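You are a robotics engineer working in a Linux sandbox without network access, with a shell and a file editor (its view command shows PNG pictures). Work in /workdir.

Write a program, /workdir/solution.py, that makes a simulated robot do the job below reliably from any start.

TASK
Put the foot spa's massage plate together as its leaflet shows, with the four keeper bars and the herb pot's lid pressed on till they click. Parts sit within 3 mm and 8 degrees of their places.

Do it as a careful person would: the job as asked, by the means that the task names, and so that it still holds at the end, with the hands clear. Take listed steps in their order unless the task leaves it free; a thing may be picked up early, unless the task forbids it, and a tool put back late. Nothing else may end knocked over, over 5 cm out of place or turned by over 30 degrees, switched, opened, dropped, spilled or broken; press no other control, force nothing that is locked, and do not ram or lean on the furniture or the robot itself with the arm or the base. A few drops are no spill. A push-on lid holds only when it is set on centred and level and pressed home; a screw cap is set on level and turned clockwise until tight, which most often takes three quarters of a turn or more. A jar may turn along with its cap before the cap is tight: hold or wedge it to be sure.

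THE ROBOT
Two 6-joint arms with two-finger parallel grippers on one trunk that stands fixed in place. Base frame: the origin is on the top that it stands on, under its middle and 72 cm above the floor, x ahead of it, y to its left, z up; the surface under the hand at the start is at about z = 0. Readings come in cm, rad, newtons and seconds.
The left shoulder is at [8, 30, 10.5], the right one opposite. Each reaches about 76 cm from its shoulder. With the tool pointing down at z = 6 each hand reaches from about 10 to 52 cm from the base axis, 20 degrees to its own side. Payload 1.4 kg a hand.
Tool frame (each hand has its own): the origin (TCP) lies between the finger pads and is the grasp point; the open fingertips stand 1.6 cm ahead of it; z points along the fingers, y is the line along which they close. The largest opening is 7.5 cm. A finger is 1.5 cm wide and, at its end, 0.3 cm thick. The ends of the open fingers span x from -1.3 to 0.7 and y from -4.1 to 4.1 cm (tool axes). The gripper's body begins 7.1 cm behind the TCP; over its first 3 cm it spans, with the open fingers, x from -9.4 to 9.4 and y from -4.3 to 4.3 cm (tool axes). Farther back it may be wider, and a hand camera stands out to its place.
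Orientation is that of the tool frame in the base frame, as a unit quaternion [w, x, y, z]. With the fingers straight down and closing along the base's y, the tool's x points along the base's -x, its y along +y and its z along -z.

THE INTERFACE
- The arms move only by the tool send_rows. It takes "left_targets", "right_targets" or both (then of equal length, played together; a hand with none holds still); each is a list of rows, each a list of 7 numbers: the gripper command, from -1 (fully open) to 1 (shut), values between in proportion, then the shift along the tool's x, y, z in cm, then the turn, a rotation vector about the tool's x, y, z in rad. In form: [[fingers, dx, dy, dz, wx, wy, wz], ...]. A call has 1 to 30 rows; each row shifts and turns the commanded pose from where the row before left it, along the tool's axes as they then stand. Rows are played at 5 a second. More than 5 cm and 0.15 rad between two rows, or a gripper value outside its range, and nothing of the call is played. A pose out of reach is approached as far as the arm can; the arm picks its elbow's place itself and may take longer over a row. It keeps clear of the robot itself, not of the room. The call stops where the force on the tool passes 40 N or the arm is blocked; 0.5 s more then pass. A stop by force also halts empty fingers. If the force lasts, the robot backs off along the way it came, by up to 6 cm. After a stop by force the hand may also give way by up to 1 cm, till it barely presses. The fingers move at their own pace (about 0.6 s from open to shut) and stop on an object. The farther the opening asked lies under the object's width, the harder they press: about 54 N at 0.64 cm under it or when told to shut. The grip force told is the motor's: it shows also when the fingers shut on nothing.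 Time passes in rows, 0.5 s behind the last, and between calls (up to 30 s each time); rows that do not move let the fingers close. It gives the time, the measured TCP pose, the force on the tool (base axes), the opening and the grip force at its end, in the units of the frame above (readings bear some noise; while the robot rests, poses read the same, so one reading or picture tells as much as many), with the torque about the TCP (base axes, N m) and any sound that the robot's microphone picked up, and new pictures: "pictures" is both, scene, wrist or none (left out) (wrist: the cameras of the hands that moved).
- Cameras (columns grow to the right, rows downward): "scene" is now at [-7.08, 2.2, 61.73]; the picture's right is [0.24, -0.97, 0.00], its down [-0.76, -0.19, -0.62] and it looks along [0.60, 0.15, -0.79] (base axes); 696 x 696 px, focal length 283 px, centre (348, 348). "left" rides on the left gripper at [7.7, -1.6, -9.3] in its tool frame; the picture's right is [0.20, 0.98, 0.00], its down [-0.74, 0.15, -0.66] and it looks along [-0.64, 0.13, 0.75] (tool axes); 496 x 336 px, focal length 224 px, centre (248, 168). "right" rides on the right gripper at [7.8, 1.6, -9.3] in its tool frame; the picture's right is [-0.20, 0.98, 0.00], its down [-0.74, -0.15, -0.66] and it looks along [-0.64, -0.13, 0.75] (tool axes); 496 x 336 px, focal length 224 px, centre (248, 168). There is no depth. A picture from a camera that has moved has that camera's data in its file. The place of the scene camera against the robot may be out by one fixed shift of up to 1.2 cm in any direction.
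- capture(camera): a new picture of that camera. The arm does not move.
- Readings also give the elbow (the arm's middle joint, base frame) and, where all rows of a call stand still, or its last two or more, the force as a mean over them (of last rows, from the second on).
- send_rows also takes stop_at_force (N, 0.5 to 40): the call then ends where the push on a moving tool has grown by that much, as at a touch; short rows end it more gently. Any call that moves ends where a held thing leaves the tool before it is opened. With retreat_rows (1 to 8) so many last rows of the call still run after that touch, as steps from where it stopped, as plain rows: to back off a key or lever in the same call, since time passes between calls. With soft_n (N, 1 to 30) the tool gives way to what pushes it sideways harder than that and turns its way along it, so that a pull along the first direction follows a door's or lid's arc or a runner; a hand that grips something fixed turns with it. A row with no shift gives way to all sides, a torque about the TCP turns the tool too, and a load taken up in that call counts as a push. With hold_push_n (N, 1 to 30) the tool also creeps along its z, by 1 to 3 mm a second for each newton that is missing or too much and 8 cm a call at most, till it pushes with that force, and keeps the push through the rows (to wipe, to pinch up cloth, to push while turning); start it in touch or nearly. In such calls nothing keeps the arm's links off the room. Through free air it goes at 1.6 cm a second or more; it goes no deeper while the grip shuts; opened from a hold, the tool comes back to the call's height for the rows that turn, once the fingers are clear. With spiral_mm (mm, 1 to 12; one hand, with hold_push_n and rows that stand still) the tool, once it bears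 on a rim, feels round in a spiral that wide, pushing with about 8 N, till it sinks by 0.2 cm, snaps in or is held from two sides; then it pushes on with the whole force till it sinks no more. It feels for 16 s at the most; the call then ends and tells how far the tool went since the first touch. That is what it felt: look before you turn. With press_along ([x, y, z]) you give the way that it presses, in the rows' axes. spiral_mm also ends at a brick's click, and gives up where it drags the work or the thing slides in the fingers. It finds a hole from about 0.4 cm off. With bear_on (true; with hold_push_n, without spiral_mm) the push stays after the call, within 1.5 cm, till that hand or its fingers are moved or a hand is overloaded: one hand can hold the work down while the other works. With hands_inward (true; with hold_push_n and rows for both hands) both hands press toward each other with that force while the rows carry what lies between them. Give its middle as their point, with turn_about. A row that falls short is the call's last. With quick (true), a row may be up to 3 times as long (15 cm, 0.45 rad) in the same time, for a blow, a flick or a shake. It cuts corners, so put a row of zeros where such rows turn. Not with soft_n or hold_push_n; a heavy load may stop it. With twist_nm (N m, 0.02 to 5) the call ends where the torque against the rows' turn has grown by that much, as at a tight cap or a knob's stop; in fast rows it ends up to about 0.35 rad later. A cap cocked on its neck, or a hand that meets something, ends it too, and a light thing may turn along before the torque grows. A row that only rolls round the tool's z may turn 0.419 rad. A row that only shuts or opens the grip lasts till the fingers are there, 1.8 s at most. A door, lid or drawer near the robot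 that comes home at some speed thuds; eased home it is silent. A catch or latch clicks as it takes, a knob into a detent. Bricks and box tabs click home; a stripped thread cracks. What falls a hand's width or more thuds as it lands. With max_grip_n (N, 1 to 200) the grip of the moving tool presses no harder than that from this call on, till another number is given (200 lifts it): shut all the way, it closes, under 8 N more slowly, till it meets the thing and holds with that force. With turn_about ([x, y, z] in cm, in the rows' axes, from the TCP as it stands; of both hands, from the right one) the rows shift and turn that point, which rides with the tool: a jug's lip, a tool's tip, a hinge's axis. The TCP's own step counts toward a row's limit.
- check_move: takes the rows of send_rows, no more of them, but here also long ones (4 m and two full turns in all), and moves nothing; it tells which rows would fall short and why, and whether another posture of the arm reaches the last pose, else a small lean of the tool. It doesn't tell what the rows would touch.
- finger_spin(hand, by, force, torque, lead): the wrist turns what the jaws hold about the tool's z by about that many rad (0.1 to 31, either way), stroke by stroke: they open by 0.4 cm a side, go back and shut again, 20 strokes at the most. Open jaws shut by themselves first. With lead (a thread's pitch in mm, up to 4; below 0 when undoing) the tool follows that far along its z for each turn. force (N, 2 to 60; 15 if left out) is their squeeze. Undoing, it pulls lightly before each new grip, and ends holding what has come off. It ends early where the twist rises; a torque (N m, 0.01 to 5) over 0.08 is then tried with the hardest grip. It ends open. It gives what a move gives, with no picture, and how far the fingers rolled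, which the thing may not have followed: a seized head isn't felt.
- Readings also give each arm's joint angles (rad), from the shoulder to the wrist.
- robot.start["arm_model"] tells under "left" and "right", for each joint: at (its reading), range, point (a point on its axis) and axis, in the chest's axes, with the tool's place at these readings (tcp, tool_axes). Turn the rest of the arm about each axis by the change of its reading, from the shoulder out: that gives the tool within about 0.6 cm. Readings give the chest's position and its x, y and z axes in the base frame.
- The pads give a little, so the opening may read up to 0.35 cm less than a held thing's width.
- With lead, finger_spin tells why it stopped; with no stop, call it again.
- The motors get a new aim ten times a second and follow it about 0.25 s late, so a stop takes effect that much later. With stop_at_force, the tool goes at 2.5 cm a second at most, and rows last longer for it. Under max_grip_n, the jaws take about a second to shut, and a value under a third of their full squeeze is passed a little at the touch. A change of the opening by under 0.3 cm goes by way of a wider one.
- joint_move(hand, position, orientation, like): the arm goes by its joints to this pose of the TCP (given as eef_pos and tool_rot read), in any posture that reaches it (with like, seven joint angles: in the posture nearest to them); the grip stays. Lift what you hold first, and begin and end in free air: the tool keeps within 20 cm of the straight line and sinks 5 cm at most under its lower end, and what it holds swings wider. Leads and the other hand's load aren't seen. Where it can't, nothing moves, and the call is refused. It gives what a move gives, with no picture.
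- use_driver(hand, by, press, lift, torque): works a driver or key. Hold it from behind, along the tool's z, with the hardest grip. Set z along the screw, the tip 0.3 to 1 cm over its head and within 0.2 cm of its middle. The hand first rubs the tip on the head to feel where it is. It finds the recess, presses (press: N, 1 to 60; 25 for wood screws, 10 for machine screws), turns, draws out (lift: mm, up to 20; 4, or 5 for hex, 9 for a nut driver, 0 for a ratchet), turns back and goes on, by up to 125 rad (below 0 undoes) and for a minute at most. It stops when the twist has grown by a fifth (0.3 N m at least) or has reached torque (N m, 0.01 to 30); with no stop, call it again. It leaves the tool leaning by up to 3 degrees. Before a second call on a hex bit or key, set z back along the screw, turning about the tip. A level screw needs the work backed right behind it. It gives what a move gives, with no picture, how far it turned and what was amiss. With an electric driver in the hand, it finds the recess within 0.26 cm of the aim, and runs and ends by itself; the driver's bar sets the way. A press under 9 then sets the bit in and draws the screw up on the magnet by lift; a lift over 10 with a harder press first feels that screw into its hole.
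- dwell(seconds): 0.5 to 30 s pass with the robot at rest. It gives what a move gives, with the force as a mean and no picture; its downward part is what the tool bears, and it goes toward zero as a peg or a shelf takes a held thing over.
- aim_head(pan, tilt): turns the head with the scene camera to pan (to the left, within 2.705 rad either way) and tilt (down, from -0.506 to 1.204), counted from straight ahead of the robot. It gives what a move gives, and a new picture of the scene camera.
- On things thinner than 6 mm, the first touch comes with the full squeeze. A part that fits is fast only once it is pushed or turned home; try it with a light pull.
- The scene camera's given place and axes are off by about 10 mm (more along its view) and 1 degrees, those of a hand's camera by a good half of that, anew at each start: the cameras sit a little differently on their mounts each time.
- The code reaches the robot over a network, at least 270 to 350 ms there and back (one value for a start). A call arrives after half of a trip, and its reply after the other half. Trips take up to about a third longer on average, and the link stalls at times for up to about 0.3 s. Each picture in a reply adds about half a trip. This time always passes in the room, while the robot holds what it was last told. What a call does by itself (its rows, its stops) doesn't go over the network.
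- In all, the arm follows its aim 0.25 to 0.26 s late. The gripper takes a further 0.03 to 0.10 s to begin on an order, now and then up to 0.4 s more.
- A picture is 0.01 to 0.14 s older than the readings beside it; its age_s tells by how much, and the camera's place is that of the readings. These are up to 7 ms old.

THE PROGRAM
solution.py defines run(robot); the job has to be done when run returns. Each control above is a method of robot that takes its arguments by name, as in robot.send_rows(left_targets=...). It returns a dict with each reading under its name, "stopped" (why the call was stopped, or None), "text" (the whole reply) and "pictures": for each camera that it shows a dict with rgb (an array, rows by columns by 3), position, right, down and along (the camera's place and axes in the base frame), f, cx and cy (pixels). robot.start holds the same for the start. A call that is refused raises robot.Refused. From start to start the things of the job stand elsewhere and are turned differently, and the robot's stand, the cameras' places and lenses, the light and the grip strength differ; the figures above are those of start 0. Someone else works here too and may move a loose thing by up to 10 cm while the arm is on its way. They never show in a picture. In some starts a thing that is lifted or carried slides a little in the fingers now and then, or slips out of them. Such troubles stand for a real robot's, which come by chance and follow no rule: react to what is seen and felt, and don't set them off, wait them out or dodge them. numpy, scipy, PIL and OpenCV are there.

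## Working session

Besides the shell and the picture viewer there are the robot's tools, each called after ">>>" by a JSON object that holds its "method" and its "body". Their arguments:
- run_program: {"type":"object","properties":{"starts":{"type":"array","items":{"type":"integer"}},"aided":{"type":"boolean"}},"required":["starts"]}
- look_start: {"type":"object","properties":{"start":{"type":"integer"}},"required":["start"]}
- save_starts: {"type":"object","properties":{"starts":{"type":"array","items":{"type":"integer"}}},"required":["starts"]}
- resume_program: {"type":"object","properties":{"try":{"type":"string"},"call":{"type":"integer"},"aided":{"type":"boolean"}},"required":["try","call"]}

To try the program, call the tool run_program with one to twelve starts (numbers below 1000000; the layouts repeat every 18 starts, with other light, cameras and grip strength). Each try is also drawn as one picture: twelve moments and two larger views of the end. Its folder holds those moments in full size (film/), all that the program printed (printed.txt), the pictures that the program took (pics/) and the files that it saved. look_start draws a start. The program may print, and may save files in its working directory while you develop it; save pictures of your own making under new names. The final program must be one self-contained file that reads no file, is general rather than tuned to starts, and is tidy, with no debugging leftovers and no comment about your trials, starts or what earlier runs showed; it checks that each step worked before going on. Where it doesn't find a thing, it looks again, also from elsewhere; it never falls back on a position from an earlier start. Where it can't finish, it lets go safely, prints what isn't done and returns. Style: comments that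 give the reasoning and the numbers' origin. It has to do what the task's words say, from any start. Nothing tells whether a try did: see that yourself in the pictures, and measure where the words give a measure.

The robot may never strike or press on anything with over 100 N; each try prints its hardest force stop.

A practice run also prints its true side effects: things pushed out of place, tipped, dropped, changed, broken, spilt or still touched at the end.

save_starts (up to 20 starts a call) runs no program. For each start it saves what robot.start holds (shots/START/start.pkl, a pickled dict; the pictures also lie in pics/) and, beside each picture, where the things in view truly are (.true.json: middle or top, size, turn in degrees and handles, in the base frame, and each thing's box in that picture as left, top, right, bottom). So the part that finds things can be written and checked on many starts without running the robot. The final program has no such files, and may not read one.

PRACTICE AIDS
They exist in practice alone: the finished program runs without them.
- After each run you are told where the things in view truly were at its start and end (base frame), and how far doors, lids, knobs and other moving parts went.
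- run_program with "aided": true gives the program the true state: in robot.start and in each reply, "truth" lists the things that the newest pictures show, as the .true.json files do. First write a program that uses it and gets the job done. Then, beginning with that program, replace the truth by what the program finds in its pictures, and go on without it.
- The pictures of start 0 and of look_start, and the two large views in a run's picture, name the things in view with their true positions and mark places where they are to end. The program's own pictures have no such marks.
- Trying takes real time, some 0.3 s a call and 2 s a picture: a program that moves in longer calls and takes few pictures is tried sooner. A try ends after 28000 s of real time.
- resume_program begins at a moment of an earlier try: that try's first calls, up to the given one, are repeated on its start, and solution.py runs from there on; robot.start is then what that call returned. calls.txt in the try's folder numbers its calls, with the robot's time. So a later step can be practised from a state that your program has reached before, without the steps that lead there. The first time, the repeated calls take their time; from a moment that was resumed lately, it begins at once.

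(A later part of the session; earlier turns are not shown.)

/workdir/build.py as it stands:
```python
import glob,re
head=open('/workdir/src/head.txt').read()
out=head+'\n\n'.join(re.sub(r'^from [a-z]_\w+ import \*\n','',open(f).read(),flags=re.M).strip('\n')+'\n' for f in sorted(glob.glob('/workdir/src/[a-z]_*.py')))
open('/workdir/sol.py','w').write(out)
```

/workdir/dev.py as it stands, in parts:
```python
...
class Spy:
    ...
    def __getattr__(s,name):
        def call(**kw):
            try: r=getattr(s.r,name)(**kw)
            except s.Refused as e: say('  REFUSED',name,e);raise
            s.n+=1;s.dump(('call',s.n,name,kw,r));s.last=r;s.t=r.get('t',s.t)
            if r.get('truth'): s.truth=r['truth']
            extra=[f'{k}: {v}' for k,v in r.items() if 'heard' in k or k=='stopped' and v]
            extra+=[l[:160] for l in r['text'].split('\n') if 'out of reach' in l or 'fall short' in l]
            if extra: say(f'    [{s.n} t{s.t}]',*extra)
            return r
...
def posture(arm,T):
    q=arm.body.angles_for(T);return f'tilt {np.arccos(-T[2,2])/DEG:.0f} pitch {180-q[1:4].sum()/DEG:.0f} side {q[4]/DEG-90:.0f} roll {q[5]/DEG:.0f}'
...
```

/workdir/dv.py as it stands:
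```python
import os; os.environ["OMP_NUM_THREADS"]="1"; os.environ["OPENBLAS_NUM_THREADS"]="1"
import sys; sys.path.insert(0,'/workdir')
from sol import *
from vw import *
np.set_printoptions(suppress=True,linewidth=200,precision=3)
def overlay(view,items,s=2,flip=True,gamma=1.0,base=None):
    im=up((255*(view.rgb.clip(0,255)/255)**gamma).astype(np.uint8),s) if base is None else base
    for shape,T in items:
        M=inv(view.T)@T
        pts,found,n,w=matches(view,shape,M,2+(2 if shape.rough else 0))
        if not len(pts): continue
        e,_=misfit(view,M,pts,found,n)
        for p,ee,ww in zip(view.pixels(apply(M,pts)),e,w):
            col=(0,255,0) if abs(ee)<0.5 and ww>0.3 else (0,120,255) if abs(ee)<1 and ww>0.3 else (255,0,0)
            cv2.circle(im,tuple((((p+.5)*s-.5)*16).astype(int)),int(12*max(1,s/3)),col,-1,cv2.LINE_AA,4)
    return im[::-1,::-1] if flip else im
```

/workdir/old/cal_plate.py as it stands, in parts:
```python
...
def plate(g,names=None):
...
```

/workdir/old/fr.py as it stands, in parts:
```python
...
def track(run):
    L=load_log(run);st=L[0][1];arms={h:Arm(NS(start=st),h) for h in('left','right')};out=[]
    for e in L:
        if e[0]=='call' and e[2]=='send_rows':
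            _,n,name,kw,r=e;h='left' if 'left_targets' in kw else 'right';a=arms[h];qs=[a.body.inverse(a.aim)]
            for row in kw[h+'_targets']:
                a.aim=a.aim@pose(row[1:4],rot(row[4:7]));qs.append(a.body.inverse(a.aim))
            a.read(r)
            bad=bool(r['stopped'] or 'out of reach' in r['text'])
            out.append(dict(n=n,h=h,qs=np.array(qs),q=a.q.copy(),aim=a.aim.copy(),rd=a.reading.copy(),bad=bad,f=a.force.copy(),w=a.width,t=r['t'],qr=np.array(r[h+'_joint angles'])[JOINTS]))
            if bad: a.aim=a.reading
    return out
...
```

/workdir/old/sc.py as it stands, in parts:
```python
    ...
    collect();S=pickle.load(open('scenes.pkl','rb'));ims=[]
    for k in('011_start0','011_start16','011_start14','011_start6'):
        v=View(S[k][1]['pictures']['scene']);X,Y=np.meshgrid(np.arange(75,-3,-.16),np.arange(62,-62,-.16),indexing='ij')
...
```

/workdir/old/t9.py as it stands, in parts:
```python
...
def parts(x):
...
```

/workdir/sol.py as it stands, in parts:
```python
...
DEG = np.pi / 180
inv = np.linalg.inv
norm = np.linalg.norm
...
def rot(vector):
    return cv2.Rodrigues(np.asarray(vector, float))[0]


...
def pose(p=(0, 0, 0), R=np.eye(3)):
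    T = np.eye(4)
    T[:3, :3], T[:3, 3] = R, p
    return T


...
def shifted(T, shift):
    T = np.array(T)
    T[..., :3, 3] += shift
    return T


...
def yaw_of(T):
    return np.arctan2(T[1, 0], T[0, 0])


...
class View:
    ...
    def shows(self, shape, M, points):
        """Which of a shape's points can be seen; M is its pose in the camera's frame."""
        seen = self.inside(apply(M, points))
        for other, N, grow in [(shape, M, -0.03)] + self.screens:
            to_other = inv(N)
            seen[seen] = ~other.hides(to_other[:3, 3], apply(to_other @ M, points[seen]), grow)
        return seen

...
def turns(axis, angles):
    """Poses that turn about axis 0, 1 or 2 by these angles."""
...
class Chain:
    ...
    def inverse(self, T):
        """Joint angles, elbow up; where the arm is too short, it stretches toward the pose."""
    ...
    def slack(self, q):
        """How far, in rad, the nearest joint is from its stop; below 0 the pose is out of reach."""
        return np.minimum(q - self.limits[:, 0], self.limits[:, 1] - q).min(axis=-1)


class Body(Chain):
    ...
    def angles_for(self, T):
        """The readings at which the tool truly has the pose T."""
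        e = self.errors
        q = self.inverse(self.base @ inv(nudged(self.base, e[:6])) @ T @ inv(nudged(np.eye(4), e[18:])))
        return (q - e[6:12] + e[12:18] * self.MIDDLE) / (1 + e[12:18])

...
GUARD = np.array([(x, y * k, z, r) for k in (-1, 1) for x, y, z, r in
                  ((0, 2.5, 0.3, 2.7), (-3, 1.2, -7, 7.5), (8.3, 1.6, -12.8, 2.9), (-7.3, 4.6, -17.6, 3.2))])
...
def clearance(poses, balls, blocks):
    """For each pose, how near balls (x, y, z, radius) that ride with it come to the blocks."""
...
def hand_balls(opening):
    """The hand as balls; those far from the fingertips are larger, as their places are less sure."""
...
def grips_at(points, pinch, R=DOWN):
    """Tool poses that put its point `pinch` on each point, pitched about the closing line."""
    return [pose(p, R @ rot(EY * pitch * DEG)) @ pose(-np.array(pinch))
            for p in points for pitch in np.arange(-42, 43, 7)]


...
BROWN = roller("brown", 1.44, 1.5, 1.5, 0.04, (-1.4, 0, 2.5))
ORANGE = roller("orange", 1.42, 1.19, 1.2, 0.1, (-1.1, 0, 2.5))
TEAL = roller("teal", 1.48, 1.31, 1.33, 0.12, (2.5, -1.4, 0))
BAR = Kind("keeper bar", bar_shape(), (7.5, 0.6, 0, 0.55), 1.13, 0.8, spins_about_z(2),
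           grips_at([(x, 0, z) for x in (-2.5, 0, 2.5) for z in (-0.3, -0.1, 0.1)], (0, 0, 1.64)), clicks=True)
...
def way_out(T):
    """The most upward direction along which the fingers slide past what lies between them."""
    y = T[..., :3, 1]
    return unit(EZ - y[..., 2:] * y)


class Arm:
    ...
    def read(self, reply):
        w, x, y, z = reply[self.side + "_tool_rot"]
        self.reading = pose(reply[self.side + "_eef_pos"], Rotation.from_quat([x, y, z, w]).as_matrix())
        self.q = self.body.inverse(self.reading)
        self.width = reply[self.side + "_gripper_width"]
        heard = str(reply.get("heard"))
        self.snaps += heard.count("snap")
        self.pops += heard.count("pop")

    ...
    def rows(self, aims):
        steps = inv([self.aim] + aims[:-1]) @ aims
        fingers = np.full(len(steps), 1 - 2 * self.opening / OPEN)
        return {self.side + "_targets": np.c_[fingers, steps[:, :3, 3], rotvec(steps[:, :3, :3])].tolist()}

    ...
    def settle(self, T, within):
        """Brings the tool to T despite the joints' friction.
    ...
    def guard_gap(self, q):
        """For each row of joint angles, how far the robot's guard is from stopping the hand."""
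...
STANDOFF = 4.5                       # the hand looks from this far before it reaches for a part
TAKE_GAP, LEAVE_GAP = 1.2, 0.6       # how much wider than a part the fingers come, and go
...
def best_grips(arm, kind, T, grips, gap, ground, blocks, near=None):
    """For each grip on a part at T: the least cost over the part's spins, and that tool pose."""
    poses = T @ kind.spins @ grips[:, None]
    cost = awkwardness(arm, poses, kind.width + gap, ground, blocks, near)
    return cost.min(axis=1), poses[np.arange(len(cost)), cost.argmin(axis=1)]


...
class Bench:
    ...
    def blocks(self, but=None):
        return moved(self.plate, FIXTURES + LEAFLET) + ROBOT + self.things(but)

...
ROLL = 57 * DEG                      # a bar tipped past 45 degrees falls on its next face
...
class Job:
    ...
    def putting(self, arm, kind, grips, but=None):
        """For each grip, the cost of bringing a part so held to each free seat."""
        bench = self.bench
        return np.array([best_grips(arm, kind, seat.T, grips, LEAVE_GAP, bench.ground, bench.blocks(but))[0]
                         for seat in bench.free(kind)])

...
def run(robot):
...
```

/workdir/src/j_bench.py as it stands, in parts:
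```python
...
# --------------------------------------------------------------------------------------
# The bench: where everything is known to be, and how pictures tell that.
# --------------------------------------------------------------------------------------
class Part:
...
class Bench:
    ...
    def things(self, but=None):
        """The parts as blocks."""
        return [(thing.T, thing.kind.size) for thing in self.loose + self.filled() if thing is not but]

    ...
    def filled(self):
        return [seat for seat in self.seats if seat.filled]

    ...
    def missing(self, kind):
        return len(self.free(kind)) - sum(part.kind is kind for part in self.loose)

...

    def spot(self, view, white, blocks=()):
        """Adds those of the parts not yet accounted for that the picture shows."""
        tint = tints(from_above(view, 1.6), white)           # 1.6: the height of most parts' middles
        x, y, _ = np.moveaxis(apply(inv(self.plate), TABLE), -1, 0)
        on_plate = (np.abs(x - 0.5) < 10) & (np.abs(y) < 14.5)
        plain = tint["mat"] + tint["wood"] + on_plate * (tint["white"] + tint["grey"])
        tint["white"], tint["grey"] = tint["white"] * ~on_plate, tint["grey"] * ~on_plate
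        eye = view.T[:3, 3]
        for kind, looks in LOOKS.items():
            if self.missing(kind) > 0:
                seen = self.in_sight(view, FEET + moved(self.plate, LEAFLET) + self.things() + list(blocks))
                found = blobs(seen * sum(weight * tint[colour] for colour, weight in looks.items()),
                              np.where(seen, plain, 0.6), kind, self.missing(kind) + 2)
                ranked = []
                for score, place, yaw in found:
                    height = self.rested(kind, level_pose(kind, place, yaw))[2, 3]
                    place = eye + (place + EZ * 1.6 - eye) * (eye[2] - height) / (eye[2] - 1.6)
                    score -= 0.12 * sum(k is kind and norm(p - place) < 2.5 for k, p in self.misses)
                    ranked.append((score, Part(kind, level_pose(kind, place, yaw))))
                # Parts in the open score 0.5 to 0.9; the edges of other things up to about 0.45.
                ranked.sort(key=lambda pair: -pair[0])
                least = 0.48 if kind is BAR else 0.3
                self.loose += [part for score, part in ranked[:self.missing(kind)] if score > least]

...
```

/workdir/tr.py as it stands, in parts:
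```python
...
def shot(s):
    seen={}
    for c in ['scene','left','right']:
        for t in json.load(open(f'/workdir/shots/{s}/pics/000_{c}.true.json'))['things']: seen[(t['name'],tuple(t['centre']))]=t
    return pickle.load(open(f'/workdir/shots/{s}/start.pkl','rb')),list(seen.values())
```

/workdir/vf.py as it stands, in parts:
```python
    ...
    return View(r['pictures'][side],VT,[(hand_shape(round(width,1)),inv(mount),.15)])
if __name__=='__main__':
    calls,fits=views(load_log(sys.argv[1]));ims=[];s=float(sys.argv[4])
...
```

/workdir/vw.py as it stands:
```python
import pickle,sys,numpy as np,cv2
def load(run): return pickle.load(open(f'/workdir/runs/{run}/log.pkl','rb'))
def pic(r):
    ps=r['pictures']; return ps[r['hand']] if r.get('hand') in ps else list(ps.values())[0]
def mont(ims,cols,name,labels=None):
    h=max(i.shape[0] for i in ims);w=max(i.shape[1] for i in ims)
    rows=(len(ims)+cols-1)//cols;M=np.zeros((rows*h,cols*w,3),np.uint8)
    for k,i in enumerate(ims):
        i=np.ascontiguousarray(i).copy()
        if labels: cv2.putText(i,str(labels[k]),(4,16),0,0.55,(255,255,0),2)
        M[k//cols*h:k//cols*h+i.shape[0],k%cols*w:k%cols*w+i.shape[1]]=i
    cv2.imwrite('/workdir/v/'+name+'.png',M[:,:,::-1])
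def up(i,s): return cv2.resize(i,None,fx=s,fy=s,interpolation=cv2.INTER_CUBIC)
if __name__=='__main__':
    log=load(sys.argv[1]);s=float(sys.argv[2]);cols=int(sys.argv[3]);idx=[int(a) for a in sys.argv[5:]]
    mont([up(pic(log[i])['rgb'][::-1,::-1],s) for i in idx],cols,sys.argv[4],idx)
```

```bash
cd /workdir; python3 - <<'E'
p='src/j_bench.py';s=open(p).read()
s=s.replace('''                # Parts in the open score 0.5 to 0.9; the edges of other things up to about 0.45.
                ranked.sort(key=lambda pair: -pair[0])
                least = 0.48 if kind is BAR else 0.3
                self.loose += [part for score, part in ranked[:self.missing(kind)] if score > least]''','''                ranked.sort(key=lambda pair: -pair[0])
                self.loose += [part for score, part in ranked[:self.missing(kind)] if score > least]''')
s=s.replace('''    def spot(self, view, white, blocks=()):
        """Adds those of the parts not yet accounted for that the picture shows."""''','''    def spot(self, view, white, blocks=(), least=0.27):
        """Adds those of the parts not yet accounted for that the picture shows.

        Parts in the open score 0.4 to 0.9, the edges of other things up to about 0.25.
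        """''')
open(p,'w').write(s)
E
python3 build.py
cat > mock.py <<'E'
"""logic and planning dry run: exact arms, exact sight"""
from dv import *; import tr,time,sol,dev
S=pickle.load(open('/workdir/scenes.pkl','rb'));st0=S['011_start0'][0]
class Mock:
    class Refused(Exception): pass
    def __init__(s,n):
        s.start=st0;s.P,th=tr.things(tr.shot(n)[1]);s.t=0;s.job=None
        s.parts=[Part(k,T) for k,T in th]
        for p in s.parts:
            if p.kind is BAR and abs(p.T[2,2])<.5: p.T=p.T@turns(0,-np.pi/2);p.upright=False
        s.T={d:pose(st0[d+'_eef_pos'],Rotation.from_quat(np.roll(st0[d+'_tool_rot'],-1)).as_matrix()) for d in('left','right')};s.w=dict(left=7.5,right=7.5);s.worst=9;s.held=None
    def reply(s,heard=None):
        r=dict(stopped=None,text='',t=s.t,pictures=st0['pictures'],heard=heard)
        for d in s.T: r[d+'_eef_pos']=s.T[d][:3,3];r[d+'_tool_rot']=np.roll(Rotation.from_matrix(s.T[d][:3,:3]).as_quat(),1);r[d+'_gripper_width']=s.w[d]
        return r
    def check_move(s,**k):
        assert len(list(k.values())[0])<=30;return dict(text='every row is in reach')
    def send_rows(s,**k):
        heard=None
        for arm in s.job.arms:
            d=arm.side;rows=k.get(d+'_targets')
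            if not rows: continue
            assert len(rows)<=30
            for r in rows:
                if norm(r[1:4])>5 or norm(r[4:])>.15: raise Exception(f'row too long {r}')
                s.T[d]=s.T[d]@pose(r[1:4],rot(r[4:]));q=arm.body.inverse(s.T[d])
                if arm.body.slack(q)<0: dev.say('   OUT OF REACH',d,dev.at(s.T[d]),arm.body.slack(q))
                if arm.guard_gap(q[None])[0]<-.3: dev.say('   GUARD',d,dev.at(s.T[d]),arm.guard_gap(q[None])[0].round(1))
            want=(1-rows[-1][0])/2*7.5
            if want<.1 and s.held is None:
                p=min(s.parts,key=lambda p:norm(p.T[:3,3]-s.T[d][:3,3]))
                s.held=(p,inv(s.T[d])@p.T);s.w[d]=p.kind.width;s.snapped=False
            elif want>.1:
                s.w[d]=want
                if s.held:
                    p=s.held[0];T=s.T[d]@s.held[1];s.held=None
                    if p.kind is BAR and abs(T[2,2])<.7: p.upright=True;T=T@turns(0,-ROLL)
                    p.T=T
            if s.held and s.held[0].kind.clicks and not s.snapped:
                T=s.T[d]@s.held[1]
                if any(norm(T[:3,3]-x.T[:3,3])<.4 for x in s.job.bench.seats if x.kind is s.held[0].kind): heard='snap';s.snapped=True
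        s.t+=len(rows or k['left_targets'])/5+.9+.2*('pictures' in k)
        return s.reply(heard)
    def aim_head(s,**k): return s.reply()
    capture=aim_head
M=[None]
_init=Job.__init__
def init(self,robot): _init(self,robot);M[0].job=self
Job.__init__=init
sol.find_plate=lambda v:M[0].P
sol.white_of=lambda *a:np.ones(3)
def spot(self,*a,**k):
    for p in M[0].parts:
        if self.missing(p.kind)>0 and all(norm(p.T[:3,3]-o.T[:3,3])>1 for o in self.loose+self.filled()): self.loose.append(Part(p.kind,p.T))
Bench.spot=spot
def look(self,arm): arm.look();arm.body.sightings.append(0)
Bench.look=look
def sight(self,arm,part,view):
    p=min(M[0].parts,key=lambda p:norm(p.T[:3,3]-part.T[:3,3]));part.T=p.T;part.upright=p.upright;return True
Bench.sight=sight;Bench.find_in_hand=staticmethod(lambda *a:True);Bench.shows_seated=lambda *a:True
Arm.settle=Arm.settle.__closure__[1].cell_contents if not hasattr(Arm.settle.__closure__[0].cell_contents,'__call__') or Arm.settle.__closure__[1].cell_contents.__name__=='settle' else Arm.settle
os.makedirs('/tmp/mock',exist_ok=True)
for n in map(int,sys.argv[1:]):
    os.makedirs(f'/tmp/mock/{n}',exist_ok=True);os.chdir(f'/tmp/mock/{n}');dev.F[0]=None
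    M[0]=Mock(n);dev.Spy.dump=lambda *a:None;t=time.time();print('---',n,len(M[0].parts));dev.run(M[0]);print('cpu',round(time.time()-t),'sim',round(M[0].t),'calls',dev.SPY[0].n)
E
python3 mock.py 3; cat /tmp/mock/3/notes.txt
```

```text
--- 3 13
[288] done: all parts are in place, and the bars and the lid clicked
cpu 18 sim 623 calls 288
    [1 t4.9] heard: None
    [2 t4.9] heard: None
    [3 t4.9] heard: None
4 t5 CALIBRATE
    [5 t11.600000000000001] heard: None
    [6 t12.900000000000002] heard: None
    [7 t17.400000000000002] heard: None
    [8 t18.700000000000003] heard: None
    [9 t25.000000000000004] heard: None
    [10 t26.300000000000004] heard: None
    [12 t29.000000000000004] heard: None
    [13 t30.300000000000004] heard: None
14 t30 TAKE brown roller right [39.4 -26.5 2.6] tilt 6 pitch 6 side -0 roll 89
    [15 t32.6] heard: None
    [16 t35.9] heard: None
    [17 t37.6] heard: None
    [18 t40.1] heard: None
   width 2.95
    [19 t46.400000000000006] heard: None
    [20 t47.7] heard: None
    [21 t50.0] heard: None
    [22 t51.3] heard: None
  22 lower [40.3 -12.0 3.2] tilt 6 pitch 5 side 3 roll -56 (0.0 -0.0 27.0 | 0.0 0.0 0.0)
    [23 t53.599999999999994] heard: None
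    [24 t56.099999999999994] heard: None
   lowered in 2 (0.0 0.0 -2.5 | 0.0 -0.0 -0.0) None True
    [25 t57.39999999999999] heard: None
    [26 t59.099999999999994] heard: None
    [27 t61.39999999999999] heard: None
    [28 t62.89999999999999] heard: None
    [29 t64.19999999999999] heard: None
    [30 t70.49999999999999] heard: None
31 t70 CALIBRATE
    [32 t77.39999999999999] heard: None
    [33 t78.89999999999999] heard: None
    [34 t80.19999999999999] heard: None
    [35 t83.69999999999999] heard: None
    [36 t84.99999999999999] heard: None
    [37 t91.29999999999998] heard: None
    [38 t92.59999999999998] heard: None
    [40 t99.49999999999999] heard: None
    [41 t100.79999999999998] heard: None
    [42 t102.09999999999998] heard: None
43 t102 TAKE brown roller left [51.4 18.5 2.6] tilt 6 pitch 6 side -1 roll -100
    [44 t104.39999999999998] heard: None
    [45 t107.69999999999997] heard: None
    [46 t109.39999999999998] heard: None
    [47 t111.89999999999998] heard: None
   width 2.95
    [48 t118.59999999999998] heard: None
    [49 t119.89999999999998] heard: None
    [50 t122.19999999999997] heard: None
    [51 t123.49999999999997] heard: None
  51 lower [40.3 4.0 3.2] tilt 6 pitch 4 side -4 roll 47 (0.0 -0.0 27.0 | -0.0 0.0 0.0)
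    [52 t125.79999999999997] heard: None
    [53 t128.29999999999995] heard: None
   lowered in 2 (-0.0 -0.0 -2.5 | -0.0 -0.0 0.0) None True
    [54 t129.59999999999997] heard: None
    [55 t131.29999999999995] heard: None
    [56 t133.59999999999997] heard: None
    [57 t135.09999999999997] heard: None
    [58 t136.39999999999998] heard: None
    [60 t138.89999999999998] heard: None
    [61 t140.2] heard: None
62 t140 TAKE orange roller left [39.4 18.5 2.6] tilt 6 pitch 5 side -3 roll 64
    [63 t142.5] heard: None
    [64 t145.8] heard: None
    [65 t147.5] heard: None
    [66 t150.0] heard: None
   width 2.95
    [67 t152.7] heard: None
    [68 t154.0] heard: None
    [69 t156.3] heard: None
    [70 t157.60000000000002] heard: None
  70 lower [45.3 4.0 3.2] tilt 12 pitch 9 side -8 roll 51 (0.0 -0.0 27.0 | 0.0 -0.0 -0.0)
    [71 t159.90000000000003] heard: None
    [72 t162.40000000000003] heard: None
   lowered in 2 (0.0 0.0 -2.5 | 0.0 0.0 0.0) None True
    [73 t163.70000000000005] heard: None
    [74 t165.40000000000003] heard: None
    [75 t167.70000000000005] heard: None
    [76 t169.20000000000005] heard: None
    [77 t170.50000000000006] heard: None
    [78 t177.40000000000006] heard: None
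    [79 t179.10000000000005] heard: None
    [81 t184.80000000000004] heard: None
    [82 t186.10000000000005] heard: None
83 t186 TAKE orange roller right [51.4 -26.5 2.6] tilt 14 pitch 12 side 7 roll 92
    [84 t188.40000000000006] heard: None
    [85 t191.70000000000007] heard: None
    [86 t193.40000000000006] heard: None
    [87 t195.90000000000006] heard: None
   width 2.95
    [88 t202.60000000000005] heard: None
    [89 t203.90000000000006] heard: None
    [90 t206.20000000000007] heard: None
    [91 t207.50000000000009] heard: None
  91 lower [45.3 -12.0 3.2] tilt 9 pitch 9 side -3 roll -62 (0.0 -0.0 27.0 | 0.0 -0.0 0.0)
    [92 t209.8000000000001] heard: None
    [93 t212.3000000000001] heard: None
   lowered in 2 (-0.0 -0.0 -2.5 | -0.0 0.0 0.0) None True
    [94 t213.6000000000001] heard: None
    [95 t215.3000000000001] heard: None
    [96 t217.6000000000001] heard: None
    [97 t219.1000000000001] heard: None
    [98 t220.40000000000012] heard: None
    [100 t226.70000000000013] heard: None
    [101 t228.00000000000014] heard: None
102 t228 TAKE teal roller right [45.4 -26.5 2.6] tilt 9 pitch 6 side 7 roll 93
    [103 t230.30000000000015] heard: None
    [104 t233.60000000000016] heard: None
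    [105 t235.30000000000015] heard: None
    [106 t237.80000000000015] heard: None
   width 2.95
    [107 t244.50000000000014] heard: None
    [108 t245.80000000000015] heard: None
    [109 t248.10000000000016] heard: None
    [110 t249.40000000000018] heard: None
  110 lower [50.3 -12.0 3.2] tilt 14 pitch 14 side -1 roll -65 (0.0 -0.0 27.0 | 0.0 0.0 0.0)
    [111 t251.7000000000002] heard: None
    [112 t254.2000000000002] heard: None
   lowered in 2 (-0.0 -0.0 -2.5 | -0.0 0.0 -0.0) None True
    [113 t255.5000000000002] heard: None
    [114 t257.2000000000002] heard: None
    [115 t259.5000000000002] heard: None
    [116 t261.0000000000002] heard: None
    [117 t262.30000000000024] heard: None
    [118 t269.2000000000002] heard: None
    [119 t270.30000000000024] heard: None
    [121 t276.40000000000026] heard: None
    [122 t277.7000000000003] heard: None
123 t278 TAKE teal roller left [45.4 18.5 2.6] tilt 6 pitch 6 side -2 roll 68
    [124 t280.0000000000003] heard: None
    [125 t283.3000000000003] heard: None
    [126 t285.0000000000003] heard: None
    [127 t287.5000000000003] heard: None
   width 2.95
    [128 t290.2000000000003] heard: None
    [129 t291.5000000000003] heard: None
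    [130 t293.8000000000003] heard: None
    [131 t295.1000000000003] heard: None
  131 lower [50.3 4.0 3.2] tilt 18 pitch 14 side -11 roll 54 (0.0 -0.0 27.0 | 0.0 -0.0 0.0)
    [132 t297.4000000000003] heard: None
    [133 t299.9000000000003] heard: None
   lowered in 2 (-0.0 0.0 -2.5 | -0.0 0.0 0.0) None True
    [134 t301.20000000000033] heard: None
    [135 t302.9000000000003] heard: None
    [136 t305.20000000000033] heard: None
    [137 t306.70000000000033] heard: None
    [138 t308.00000000000034] heard: None
    [139 t314.9000000000003] heard: None
    [140 t316.8000000000003] heard: None
    [142 t323.7000000000003] heard: None
    [143 t325.2000000000003] heard: None
    [144 t326.5000000000003] heard: None
145 t327 TAKE keeper bar right [23.4 -0.7 1.5] tilt 7 pitch 0 side -7 roll -86
    [146 t329.2000000000003] heard: None
    [147 t331.10000000000025] heard: None
    [148 t332.80000000000024] heard: None
    [149 t335.30000000000024] heard: None
   width 1.13
    [150 t340.60000000000025] heard: None
    [151 t341.90000000000026] heard: None
    [152 t344.2000000000003] heard: None
    [153 t345.5000000000003] heard: None
  153 lower [45.3 -15.5 4.5] tilt 7 pitch 7 side 2 roll 20 (0.0 0.0 13.0 | -0.0 0.0 0.0)
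    [154 t348.0000000000003] heard: snap
   lowered in 1 (-0.0 -0.0 -3.0 | -0.0 0.0 -0.0) None True
    [155 t349.3000000000003] heard: None
    [156 t351.0000000000003] heard: None
    [157 t352.90000000000026] heard: None
    [158 t354.60000000000025] heard: None
    [159 t355.90000000000026] heard: None
    [161 t360.0000000000003] heard: None
    [162 t361.3000000000003] heard: None
163 t361 TAKE keeper bar right [25.5 15.5 1.5] tilt 14 pitch 13 side -6 roll -26
    [164 t364.0000000000003] heard: None
    [165 t365.90000000000026] heard: None
    [166 t367.60000000000025] heard: None
    [167 t370.10000000000025] heard: None
   width 1.13
    [168 t374.2000000000003] heard: None
    [169 t375.5000000000003] heard: None
    [170 t377.8000000000003] heard: None
    [171 t379.1000000000003] heard: None
  171 lower [45.3 -8.5 4.4] tilt 14 pitch 12 side 7 roll 30 (0.0 0.0 13.0 | -0.0 0.0 0.0)
    [172 t381.6000000000003] heard: snap
   lowered in 1 (-0.0 0.0 -3.0 | 0.0 -0.0 0.0) None True
    [173 t382.9000000000003] heard: None
    [174 t384.6000000000003] heard: None
    [175 t386.5000000000003] heard: None
    [176 t388.2000000000003] heard: None
    [177 t389.5000000000003] heard: None
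    [178 t396.0000000000003] heard: None
    [180 t402.3000000000003] heard: None
    [181 t403.6000000000003] heard: None
182 t404 TAKE keeper bar left [11.1 5.2 0.6] tilt 14 pitch 14 side 1 roll 4
    [183 t406.3000000000003] heard: None
    [184 t408.2000000000003] heard: None
    [185 t409.90000000000026] heard: None
    [186 t412.40000000000026] heard: None
   width 1.13
    [187 t416.90000000000026] heard: None
    [188 t418.2000000000003] heard: None
    [189 t420.5000000000003] heard: None
    [190 t421.8000000000003] heard: None
  190 lower [45.3 7.5 4.5] tilt 14 pitch 12 side -7 roll -31 (0.0 -0.0 13.0 | 0.0 0.0 0.0)
    [191 t424.3000000000003] heard: snap
   lowered in 1 (-0.0 -0.0 -3.0 | -0.0 -0.0 0.0) None True
    [192 t425.6000000000003] heard: None
    [193 t427.3000000000003] heard: None
    [194 t429.2000000000003] heard: None
    [195 t430.90000000000026] heard: None
    [196 t432.2000000000003] heard: None
    [197 t438.90000000000026] heard: None
    [199 t443.80000000000024] heard: None
    [200 t445.10000000000025] heard: None
201 t445 TAKE keeper bar right [16.2 -22.2 1.1] tilt 10 pitch -9 side -3 roll 19
    [202 t447.80000000000024] heard: None
    [203 t449.7000000000002] heard: None
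    [204 t451.4000000000002] heard: None
    [205 t453.9000000000002] heard: None
   width 1.13
205 t454 SET_DOWN
    [206 t457.8000000000002] heard: None
    [207 t459.1000000000002] heard: None
    [208 t461.6000000000002] heard: None
    [209 t463.50000000000017] heard: None
    [210 t464.8000000000002] heard: None
    [211 t466.50000000000017] heard: None
    [212 t468.40000000000015] heard: None
    [213 t470.10000000000014] heard: None
    [215 t476.8000000000001] heard: None
    [216 t478.10000000000014] heard: None
217 t478 TAKE keeper bar right [26.3 -4.0 1.3] tilt 21 pitch 5 side -20 roll -75
    [218 t480.8000000000001] heard: None
    [219 t482.7000000000001] heard: None
    [220 t484.4000000000001] heard: None
    [221 t486.9000000000001] heard: None
   width 1.13
    [222 t492.2000000000001] heard: None
    [223 t493.5000000000001] heard: None
    [224 t495.8000000000001] heard: None
    [225 t497.10000000000014] heard: None
  225 lower [45.3 0.5 4.5] tilt 21 pitch 16 side 14 roll 40 (-0.0 0.0 13.0 | -0.0 0.0 0.0)
    [226 t499.60000000000014] heard: snap
   lowered in 1 (0.0 -0.0 -3.0 | 0.0 -0.0 -0.0) None True
    [227 t500.90000000000015] heard: None
    [228 t502.60000000000014] heard: None
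    [229 t504.5000000000001] heard: None
    [230 t506.2000000000001] heard: None
    [231 t507.5000000000001] heard: None
    [233 t511.0000000000001] heard: None
    [234 t512.3000000000001] heard: None
235 t512 TAKE herb pot right [32.0 -23.0 2.3] tilt 21 pitch 21 side 0 roll 0
    [236 t514.6] heard: None
    [237 t517.7] heard: None
    [238 t519.4000000000001] heard: None
    [239 t521.9000000000001] heard: None
   width 3.7
    [240 t525.8000000000001] heard: None
    [241 t527.1] heard: None
    [242 t529.4] heard: None
    [243 t530.6999999999999] heard: None
  243 lower [49.3 -4.0 2.9] tilt 21 pitch 21 side 0 roll 1 (-0.0 0.0 12.0 | 0.0 -0.0 0.0)
    [244 t532.9999999999999] heard: None
   lowered in 1 (-0.0 0.0 -2.5 | -0.0 -0.0 -0.0) None True
    [245 t534.2999999999998] heard: None
    [246 t535.9999999999999] heard: None
    [247 t538.2999999999998] heard: None
    [248 t539.7999999999998] heard: None
    [249 t541.0999999999998] heard: None
    [251 t544.3999999999997] heard: None
    [252 t545.6999999999997] heard: None
253 t546 TAKE pumice disc right [31.2 10.9 2.6] tilt 14 pitch 14 side 0 roll 0
    [254 t547.7999999999997] heard: None
    [255 t551.2999999999997] heard: None
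    [256 t552.9999999999998] heard: None
    [257 t555.4999999999998] heard: None
   width 4.0
    [258 t558.9999999999998] heard: None
    [259 t560.2999999999997] heard: None
    [260 t562.5999999999997] heard: None
    [261 t563.8999999999996] heard: None
  261 lower [41.3 -4.0 3.2] tilt 14 pitch 8 side -11 roll -53 (-0.0 0.0 17.0 | -0.0 0.0 -0.0)
    [262 t566.5999999999997] heard: None
   lowered in 1 (0.0 0.0 -2.5 | 0.0 -0.0 0.0) None True
    [263 t567.8999999999996] heard: None
    [264 t569.5999999999997] heard: None
    [265 t571.8999999999996] heard: None
    [266 t573.3999999999996] heard: None
    [267 t574.6999999999996] heard: None
    [269 t579.9999999999995] heard: None
    [270 t581.2999999999995] heard: None
271 t581 TAKE herb pot lid right [12.1 -10.4 0.8] tilt 21 pitch -3 side -21 roll 80
    [272 t583.9999999999995] heard: None
    [273 t586.2999999999995] heard: None
    [274 t587.9999999999995] heard: None
    [275 t590.4999999999995] heard: None
   width 3.86
    [276 t597.3999999999995] heard: None
    [277 t598.6999999999995] heard: None
    [278 t599.9999999999994] heard: None
    [279 t602.2999999999994] heard: None
    [280 t603.5999999999993] heard: None
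  280 lower [49.3 -4.0 4.6] tilt 21 pitch 7 side 20 roll -109 (-0.0 0.0 10.5 | -0.0 0.0 -0.0)
    [281 t605.8999999999993] heard: snap
   lowered in 1 (0.0 -0.0 -3.0 | -0.0 -0.0 -0.0) None True
    [282 t607.1999999999992] heard: None
    [283 t608.8999999999993] heard: None
    [284 t610.7999999999993] heard: None
    [285 t612.4999999999993] heard: None
    [286 t613.7999999999993] heard: None
    [287 t620.6999999999992] heard: None
    [288 t622.9999999999992] heard: None
288 t623 >> done: all parts are in place, and the bars and the lid clicked
cpu 18.276861218999997 t 622.9999999999992
```

```bash
cd /workdir; sed -i "s/if 'heard' in k or k=='stopped' and v\]/if k in('heard','stopped') and v]/" dev.py
cat > mk.sh <<'E'
cd /workdir
for n in "$@"; do echo $n; done | xargs -P2 -n1 sh -c 'python3 mock.py $0 > /tmp/mock_$0.out 2>&1'
for n in "$@"; do echo $(cat /tmp/mock_$n.out | cut -c1-150 | sed 's/done: all parts.*/DONE/'); grep -E -B1 'SET_DOWN' /tmp/mock/$n/notes.txt >/dev/null; awk '/TAKE/{last=$0} /SET_DOWN/{print "    STAGE " last} /GUARD|REACH/{if(c++<3)print} /tilt [3-6][0-9] /{print "   " substr($0,1,100)}' /tmp/mock/$n/notes.txt; done
E
bash mk.sh 0 1 2 4 5 6 7 8 9 10 11 12 13 14 15 16 17
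```

```text
--- 0 13 [326] DONE cpu 31 sim 716 calls 326
    STAGE 125 t285 TAKE teal roller right [45.4 -11.5 2.6] tilt 9 pitch 9 side -3 roll -62
   198 t437 TAKE keeper bar left [23.9 40.4 1.3] tilt 30 pitch -12 side 28 roll 63
    STAGE 216 t474 TAKE keeper bar left [16.0 27.6 0.6] tilt 21 pitch -18 side 11 roll -30
   276 t609 TAKE pumice disc left [66.7 36.8 1.7] tilt 42 pitch 33 side 27 roll 35
    STAGE 276 t609 TAKE pumice disc left [66.7 36.8 1.7] tilt 42 pitch 33 side 27 roll 35
/workdir/dev.py:27: RuntimeWarning: invalid value encountered in arccos q=arm.body.angles_for(T);return f'tilt {np.arccos(-T[2,2])/DEG:.0f} pitch {180-q[1:4].sum()/DEG:.0f} side {q[4]/DEG-90:.0f} roll {q[5]/DEG:.0f}' --- 1 13 [211] trouble: no hand can get a grip on the keeper bar [215] trouble: no hand can get a grip on the keeper bar [216] trouble: no hand can get a grip on the keeper bar [217] trouble: no hand can get a grip on the keeper bar [218] trouble: no hand can get a grip on the keeper bar [219] trouble: no hand can get a grip on the keeper bar [220] trouble: no hand can get a grip on the keeper bar [221] trouble: no hand can get a grip on the keeper bar [221] not done: 1 x keeper bar, 1 x herb pot, 1 x pumice disc, 1 x herb pot lid cpu 17 sim 472 calls 221
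    STAGE 124 t284 TAKE teal roller left [45.4 13.5 2.6] tilt 14 pitch 5 side 13 roll 67
   OUT OF REACH right [50.1 -1.4 8.2] -0.081376530896344
   OUT OF REACH right [50.1 -1.4 8.2] -0.081376530896344
   OUT OF REACH right [50.1 -1.4 8.2] -0.081376530896344
--- 2 12 [126] trouble: there is no place to put the teal roller down [127] trouble: there is no place to put the teal roller down [128] trouble: there is no place to put the teal roller down [129] trouble: there is no place to put the teal roller down [130] trouble: there is no place to put the teal roller down [131] trouble: there is no place to put the teal roller down [132] trouble: there is no place to put the teal roller down [133] trouble: there is no place to put the teal roller down [141] not done: 1 x teal roller, 4 x keeper bar, 1 x herb pot, 1 x pumice disc, 1 x herb pot lid cpu 11 sim 317 calls 141
    STAGE 122 t271 TAKE teal roller left [45.4 8.5 2.6] tilt 12 pitch 10 side -7 roll 55
    STAGE 122 t271 TAKE teal roller left [45.4 8.5 2.6] tilt 12 pitch 10 side -7 roll 55
    STAGE 122 t271 TAKE teal roller left [45.4 8.5 2.6] tilt 12 pitch 10 side -7 roll 55
    STAGE 122 t271 TAKE teal roller left [45.4 8.5 2.6] tilt 12 pitch 10 side -7 roll 55
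    STAGE 122 t271 TAKE teal roller left [45.4 8.5 2.6] tilt 12 pitch 10 side -7 roll 55
    STAGE 122 t271 TAKE teal roller left [45.4 8.5 2.6] tilt 12 pitch 10 side -7 roll 55
    STAGE 122 t271 TAKE teal roller left [45.4 8.5 2.6] tilt 12 pitch 10 side -7 roll 55
    STAGE 122 t271 TAKE teal roller left [45.4 8.5 2.6] tilt 12 pitch 10 side -7 roll 55
--- 4 13 [126] trouble: there is no place to put the teal roller down [127] trouble: there is no place to put the teal roller down [128] trouble: there is no place to put the teal roller down [129] trouble: there is no place to put the teal roller down [130] trouble: there is no place to put the teal roller down [131] trouble: there is no place to put the teal roller down [132] trouble: there is no place to put the teal roller down [133] trouble: there is no place to put the teal roller down [141] not done: 1 x teal roller, 4 x keeper bar, 1 x herb pot, 1 x pumice disc, 1 x herb pot lid cpu 11 sim 317 calls 141
    STAGE 122 t271 TAKE teal roller left [45.4 8.5 2.6] tilt 12 pitch 10 side -7 roll 55
    STAGE 122 t271 TAKE teal roller left [45.4 8.5 2.6] tilt 12 pitch 10 side -7 roll 55
    STAGE 122 t271 TAKE teal roller left [45.4 8.5 2.6] tilt 12 pitch 10 side -7 roll 55
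    STAGE 122 t271 TAKE teal roller left [45.4 8.5 2.6] tilt 12 pitch 10 side -7 roll 55
    STAGE 122 t271 TAKE teal roller left [45.4 8.5 2.6] tilt 12 pitch 10 side -7 roll 55
    STAGE 122 t271 TAKE teal roller left [45.4 8.5 2.6] tilt 12 pitch 10 side -7 roll 55
    STAGE 122 t271 TAKE teal roller left [45.4 8.5 2.6] tilt 12 pitch 10 side -7 roll 55
    STAGE 122 t271 TAKE teal roller left [45.4 8.5 2.6] tilt 12 pitch 10 side -7 roll 55
--- 5 13 [288] DONE cpu 27 sim 613 calls 288
    STAGE 213 t443 TAKE herb pot right [10.5 -0.1 1.4] tilt 7 pitch -7 side -2 roll 19
--- 6 13 [303] DONE cpu 22 sim 651 calls 303
    STAGE 124 t284 TAKE teal roller left [45.4 13.5 2.6] tilt 14 pitch 5 side 13 roll 67
   OUT OF REACH right [50.1 -1.4 8.2] -0.08137653089627916
   OUT OF REACH right [50.1 -1.4 8.2] -0.08137653089627916
   OUT OF REACH right [50.1 -1.4 8.2] -0.08137653089627916
    STAGE 218 t482 TAKE keeper bar right [20.7 -28.8 1.2] tilt 21 pitch 1 side 21 roll -29
--- 7 12 [204] trouble: no keeper bar was found [223] trouble: no keeper bar was found [242] trouble: no keeper bar was found [261] trouble: no keeper bar was found [280] trouble: no keeper bar was found [299] trouble: no keeper bar was found [318] trouble: no keeper bar was found [337] trouble: no keeper bar was found [338] not done: 1 x keeper bar, 1 x herb pot, 1 x pumice disc, 1 x herb pot lid cpu 16 sim 867 calls 338
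--- 8 13 [271] DONE cpu 18 sim 569 calls 271
--- 9 13 [284] DONE cpu 18 sim 610 calls 284
    STAGE 124 t284 TAKE teal roller left [45.4 13.5 2.6] tilt 14 pitch 5 side 13 roll 67
   OUT OF REACH right [50.1 -1.4 8.2] -0.08137653089629382
   OUT OF REACH right [50.1 -1.4 8.2] -0.08137653089629382
   OUT OF REACH right [50.1 -1.4 8.2] -0.08137653089629382
--- 10 13 [271] DONE cpu 17 sim 570 calls 271
--- 11 13 [306] DONE cpu 26 sim 670 calls 306
    STAGE 124 t284 TAKE teal roller left [45.4 13.5 2.6] tilt 14 pitch 5 side 13 roll 67
   OUT OF REACH right [50.1 -1.4 8.2] -0.08137653089629382
   OUT OF REACH right [50.1 -1.4 8.2] -0.08137653089629382
   OUT OF REACH right [50.1 -1.4 8.2] -0.08137653089629382
    STAGE 215 t469 TAKE keeper bar right [20.7 -21.4 1.4] tilt 0 pitch 0 side 0 roll -5
--- 12 13 [269] DONE cpu 21 sim 574 calls 269
--- 13 13 [268] trouble: there is no place to put the herb pot lid down [269] trouble: there is no place to put the herb pot lid down [270] trouble: there is no place to put the herb pot lid down [271] trouble: there is no place to put the herb pot lid down [272] trouble: there is no place to put the herb pot lid down [273] trouble: there is no place to put the herb pot lid down [274] trouble: there is no place to put the herb pot lid down [275] trouble: there is no place to put the herb pot lid down [283] not done: 1 x herb pot lid cpu 22 sim 579 calls 283
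    STAGE 193 t390 TAKE keeper bar right [21.2 -34.2 1.4] tilt 0 pitch 0 side 0 roll 4
    STAGE 264 t533 TAKE herb pot lid right [27.4 10.7 1.4] tilt 11 pitch 10 side 2 roll -18
    STAGE 264 t533 TAKE herb pot lid right [27.4 10.7 1.4] tilt 11 pitch 10 side 2 roll -18
    STAGE 264 t533 TAKE herb pot lid right [27.4 10.7 1.4] tilt 11 pitch 10 side 2 roll -18
    STAGE 264 t533 TAKE herb pot lid right [27.4 10.7 1.4] tilt 11 pitch 10 side 2 roll -18
    STAGE 264 t533 TAKE herb pot lid right [27.4 10.7 1.4] tilt 11 pitch 10 side 2 roll -18
    STAGE 264 t533 TAKE herb pot lid right [27.4 10.7 1.4] tilt 11 pitch 10 side 2 roll -18
   OUT OF REACH right [27.2 10.2 13.5] -0.03246760842101648
   OUT OF REACH right [27.2 10.2 14.0] -0.08493081446719764
   OUT OF REACH right [27.2 10.2 14.0] -0.08493081446719764
    STAGE 264 t533 TAKE herb pot lid right [27.4 10.7 1.4] tilt 11 pitch 10 side 2 roll -18
    STAGE 264 t533 TAKE herb pot lid right [27.4 10.7 1.4] tilt 11 pitch 10 side 2 roll -18
--- 14 13 [295] DONE cpu 21 sim 626 calls 295
    STAGE 203 t428 TAKE keeper bar left [18.4 21.1 0.6] tilt 7 pitch 6 side 4 roll 33
/workdir/dev.py:27: RuntimeWarning: invalid value encountered in arccos q=arm.body.angles_for(T);return f'tilt {np.arccos(-T[2,2])/DEG:.0f} pitch {180-q[1:4].sum()/DEG:.0f} side {q[4]/DEG-90:.0f} roll {q[5]/DEG:.0f}' --- 15 13 [211] trouble: no hand can get a grip on the keeper bar [215] trouble: no hand can get a grip on the keeper bar [216] trouble: no hand can get a grip on the keeper bar [217] trouble: no hand can get a grip on the keeper bar [218] trouble: no hand can get a grip on the keeper bar [219] trouble: no hand can get a grip on the keeper bar [220] trouble: no hand can get a grip on the keeper bar [221] trouble: no hand can get a grip on the keeper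 bar [221] not done: 1 x keeper bar, 1 x herb pot, 1 x pumice disc, 1 x herb pot lid cpu 16 sim 469 calls 221
    STAGE 124 t284 TAKE teal roller left [45.4 13.5 2.6] tilt 14 pitch 5 side 13 roll 67
   OUT OF REACH right [50.1 -1.4 8.2] -0.08137653089626984
   OUT OF REACH right [50.1 -1.4 8.2] -0.08137653089626962
   OUT OF REACH right [50.1 -1.4 8.2] -0.08137653089626962
--- 16 13 [263] DONE cpu 18 sim 536 calls 263
--- 17 13 [270] DONE cpu 18 sim 570 calls 270
```

```bash
cd /workdir; cat > t_plan.py <<'E'
from dv import *; import tr,dev,sol
S=pickle.load(open('/workdir/scenes.pkl','rb'));st0=S['011_start0'][0]
class R: start=st0
def setup(n):
    J=Job(R);P,th=tr.things(tr.shot(n)[1]);J.bench=Bench(P);J.bench.loose=[Part(k,T) for k,T in th];return J
def why(arm,poses,opening,ground,blocks):
    flat=poses.reshape(-1,4,4);out=way_out(flat);q,raised=(arm.body.angles_for(shifted(flat,out*d)) for d in(0,STANDOFF));b=hand_balls(opening)
    return dict(slack=np.minimum(arm.body.slack(q),arm.body.slack(raised)),ground=clearance(flat,b,ground),gap=np.min([clearance(shifted(flat,out*d),b,blocks) for d in(0,1.5)],axis=0),guard=np.minimum(arm.guard_gap(q),arm.guard_gap(raised)),tilt=np.arccos(np.clip(-flat[:,2,2],-1,1))/DEG)
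if __name__=='__main__':
  for n in(1,2,13):
    J=setup(n);B=J.bench
    for s in B.seats[:4]: s.filled=True
    B.loose=[p for p in B.loose if p.kind not in(BROWN,ORANGE)]
    for arm in J.arms:
        print(n,B.plate[1,3],arm.side,'put');print(J.putting(arm,TEAL,TEAL.grips).round(0))
        for p in B.loose:
            if p.kind is TEAL: print(' take',dev.at(p.T),best_grips(arm,TEAL,p.T,TEAL.grips,TAKE_GAP,B.ground,B.blocks(p))[0].round(0))
  for n in(1,15):
    J=setup(n);B=J.bench;p=min([p for p in B.loose if p.kind is BAR],key=lambda p:norm(p.T[:2,3]-[14,-27]));print(n,dev.at(p.T),yaw_of(p.T)/DEG)
    for arm in J.arms:
        g=np.array(grips_at([(x,0,z) for x in(-6,-5,-2.5,0,2.5,5,6) for z in(-.3,.1)],(0,0,1.64)));poses=(p.T@BAR.spins@g[:,None]).reshape(-1,4,4)
        w=why(arm,poses,2.3,B.ground,B.blocks(p));ok=(w['slack']>.04)&(w['ground']>.08)
        for i in sorted(np.flatnonzero(ok),key=lambda i:-min(w['gap'][i],w['guard'][i]))[:5]: print(arm.side,dev.at(poses[i]),dev.posture(arm,poses[i]),{k:round(float(v[i]),2) for k,v in w.items()})
E
python3 t_plan.py
```

```text
1 -9.0 left put
[[inf inf inf inf inf inf inf inf inf inf inf inf inf]
 [15. 11.  7. inf  3. inf inf inf inf inf inf inf inf]]
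 take [45.4 13.5 2.6] [14. 10.  7.  4.  2.  1.  1.  1.  1.  2. inf inf inf]
 take [45.4 -31.5 2.6] [inf inf inf inf inf inf inf inf inf inf inf inf inf]
1 -9.0 right put
[[13.  9.  6.  3.  2.  1.  1.  2.  4. inf inf inf inf]
 [inf  9.  6.  4.  2.  6.  2. inf inf inf inf inf inf]]
 take [45.4 13.5 2.6] [inf inf inf inf inf inf inf inf inf inf inf inf inf]
 take [45.4 -31.5 2.6] [15. 10.  5.  3.  1.  1.  1.  1.  1.  2. inf inf inf]
2 -14.0 left put
[[inf inf inf inf inf inf inf inf inf inf inf inf inf]
 [15. 11. inf inf inf inf inf inf inf inf inf inf inf]]
 take [45.4 8.5 2.6] [14. 10.  7.  4.  2.  1.  1.  1.  2.  3. inf inf inf]
 take [45.4 -36.5 2.6] [inf inf inf inf inf inf inf inf inf inf inf inf inf]
2 -14.0 right put
[[14.  9.  6.  3.  2.  1.  1.  2.  4. inf inf inf inf]
 [inf  9.  6.  3.  2.  1.  2.  7.  5. inf inf inf inf]]
 take [45.4 8.5 2.6] [inf inf  6. inf inf inf inf inf inf inf inf inf inf]
 take [45.4 -36.5 2.6] [inf 16.  5.  3.  1.  1.  1.  1.  1.  2. inf inf inf]
13 -19.0 left put
[[inf inf inf inf inf inf inf inf inf inf inf inf inf]
 [17. inf inf inf inf inf inf inf inf inf inf inf inf]]
 take [45.4 3.5 2.6] [14. 10.  7.  4.  2.  1.  1.  3. 16. 11. inf inf inf]
 take [45.4 -41.5 2.6] [inf inf inf inf inf inf inf inf inf inf inf inf inf]
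13 -19.0 right put
[[14. 10.  6.  3.  2.  1.  1.  2.  5. inf inf inf inf]
 [inf  9.  6.  3.  2.  1.  1.  3.  4. inf inf inf inf]]
 take [45.4 3.5 2.6] [inf inf  5.  3.  2.  1. inf inf inf inf inf inf inf]
 take [45.4 -41.5 2.6] [inf inf  5.  3.  1.  1.  1.  1.  1.  2. inf inf inf]
1 [14.9 -25.5 0.6] 101.0
left [13.5 -18.5 1.9] tilt 42 pitch 42 side -2 roll -2 {'slack': 1.24, 'ground': 0.33, 'gap': 0.76, 'guard': -0.05, 'tilt': 42.0}
left [13.6 -18.7 2.0] tilt 35 pitch 35 side -1 roll -2 {'slack': 1.02, 'ground': 0.38, 'gap': 1.29, 'guard': -0.3, 'tilt': 35.0}
left [13.6 -18.9 2.1] tilt 28 pitch 28 side -1 roll -2 {'slack': 0.79, 'ground': 0.44, 'gap': 1.22, 'guard': -0.48, 'tilt': 28.0}
left [13.7 -19.5 1.9] tilt 42 pitch 42 side -2 roll -2 {'slack': 1.23, 'ground': 0.33, 'gap': 1.36, 'guard': -0.51, 'tilt': 42.0}
left [13.6 -19.0 2.2] tilt 21 pitch 21 side -1 roll -2 {'slack': 0.54, 'ground': 0.5, 'gap': 0.33, 'guard': -0.58, 'tilt': 21.0}
right [16.3 -32.5 1.9] tilt 42 pitch -39 side -18 roll 21 {'slack': 0.17, 'ground': 0.22, 'gap': 1.99, 'guard': 1.11, 'tilt': 42.0}
right [16.2 -32.3 2.0] tilt 35 pitch -32 side -16 roll 24 {'slack': 0.19, 'ground': 0.33, 'gap': 1.3, 'guard': 1.05, 'tilt': 35.0}
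right [16.1 -31.5 1.9] tilt 42 pitch -38 side -19 roll 22 {'slack': 0.18, 'ground': 0.22, 'gap': 1.52, 'guard': 0.89, 'tilt': 42.0}
right [16.2 -32.1 2.1] tilt 28 pitch -24 side -14 roll 28 {'slack': 0.22, 'ground': 0.4, 'gap': 0.78, 'guard': 0.7, 'tilt': 28.0}
right [16.0 -31.3 2.0] tilt 35 pitch -31 side -17 roll 26 {'slack': 0.2, 'ground': 0.33, 'gap': 0.98, 'guard': 0.45, 'tilt': 35.0}
15 [14.2 -28.6 0.6] 96.0
left [13.5 -21.9 2.1] tilt 28 pitch 28 side 1 roll 2 {'slack': 0.68, 'ground': 0.44, 'gap': -1.19, 'guard': -1.01, 'tilt': 28.0}
left [13.6 -22.7 2.0] tilt 35 pitch 35 side 1 roll 2 {'slack': 0.88, 'ground': 0.38, 'gap': -0.92, 'guard': -1.19, 'tilt': 35.0}
left [13.5 -21.7 2.0] tilt 35 pitch 35 side 1 roll 2 {'slack': 0.95, 'ground': 0.38, 'gap': -0.23, 'guard': -1.22, 'tilt': 35.0}
left [13.5 -21.5 1.9] tilt 42 pitch 42 side 2 roll 2 {'slack': 1.17, 'ground': 0.33, 'gap': 0.63, 'guard': -1.34, 'tilt': 42.0}
left [13.6 -22.5 1.9] tilt 42 pitch 42 side 2 roll 2 {'slack': 1.11, 'ground': 0.33, 'gap': 0.1, 'guard': -1.48, 'tilt': 42.0}
right [14.9 -35.7 1.9] tilt 42 pitch -40 side -14 roll 16 {'slack': 0.14, 'ground': 0.22, 'gap': 2.43, 'guard': 0.11, 'tilt': 42.0}
right [14.9 -35.5 2.0] tilt 35 pitch -33 side -13 roll 19 {'slack': 0.17, 'ground': 0.33, 'gap': 1.39, 'guard': -0.14, 'tilt': 35.0}
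right [14.9 -35.3 2.1] tilt 28 pitch -26 side -11 roll 22 {'slack': 0.2, 'ground': 0.4, 'gap': 0.49, 'guard': -0.29, 'tilt': 28.0}
right [14.9 -35.2 2.2] tilt 21 pitch -19 side -9 roll 26 {'slack': 0.23, 'ground': 0.47, 'gap': -0.25, 'guard': -0.34, 'tilt': 21.0}
right [14.8 -34.7 1.9] tilt 42 pitch -40 side -15 roll 17 {'slack': 0.15, 'ground': 0.22, 'gap': 1.76, 'guard': -0.41, 'tilt': 42.0}
```

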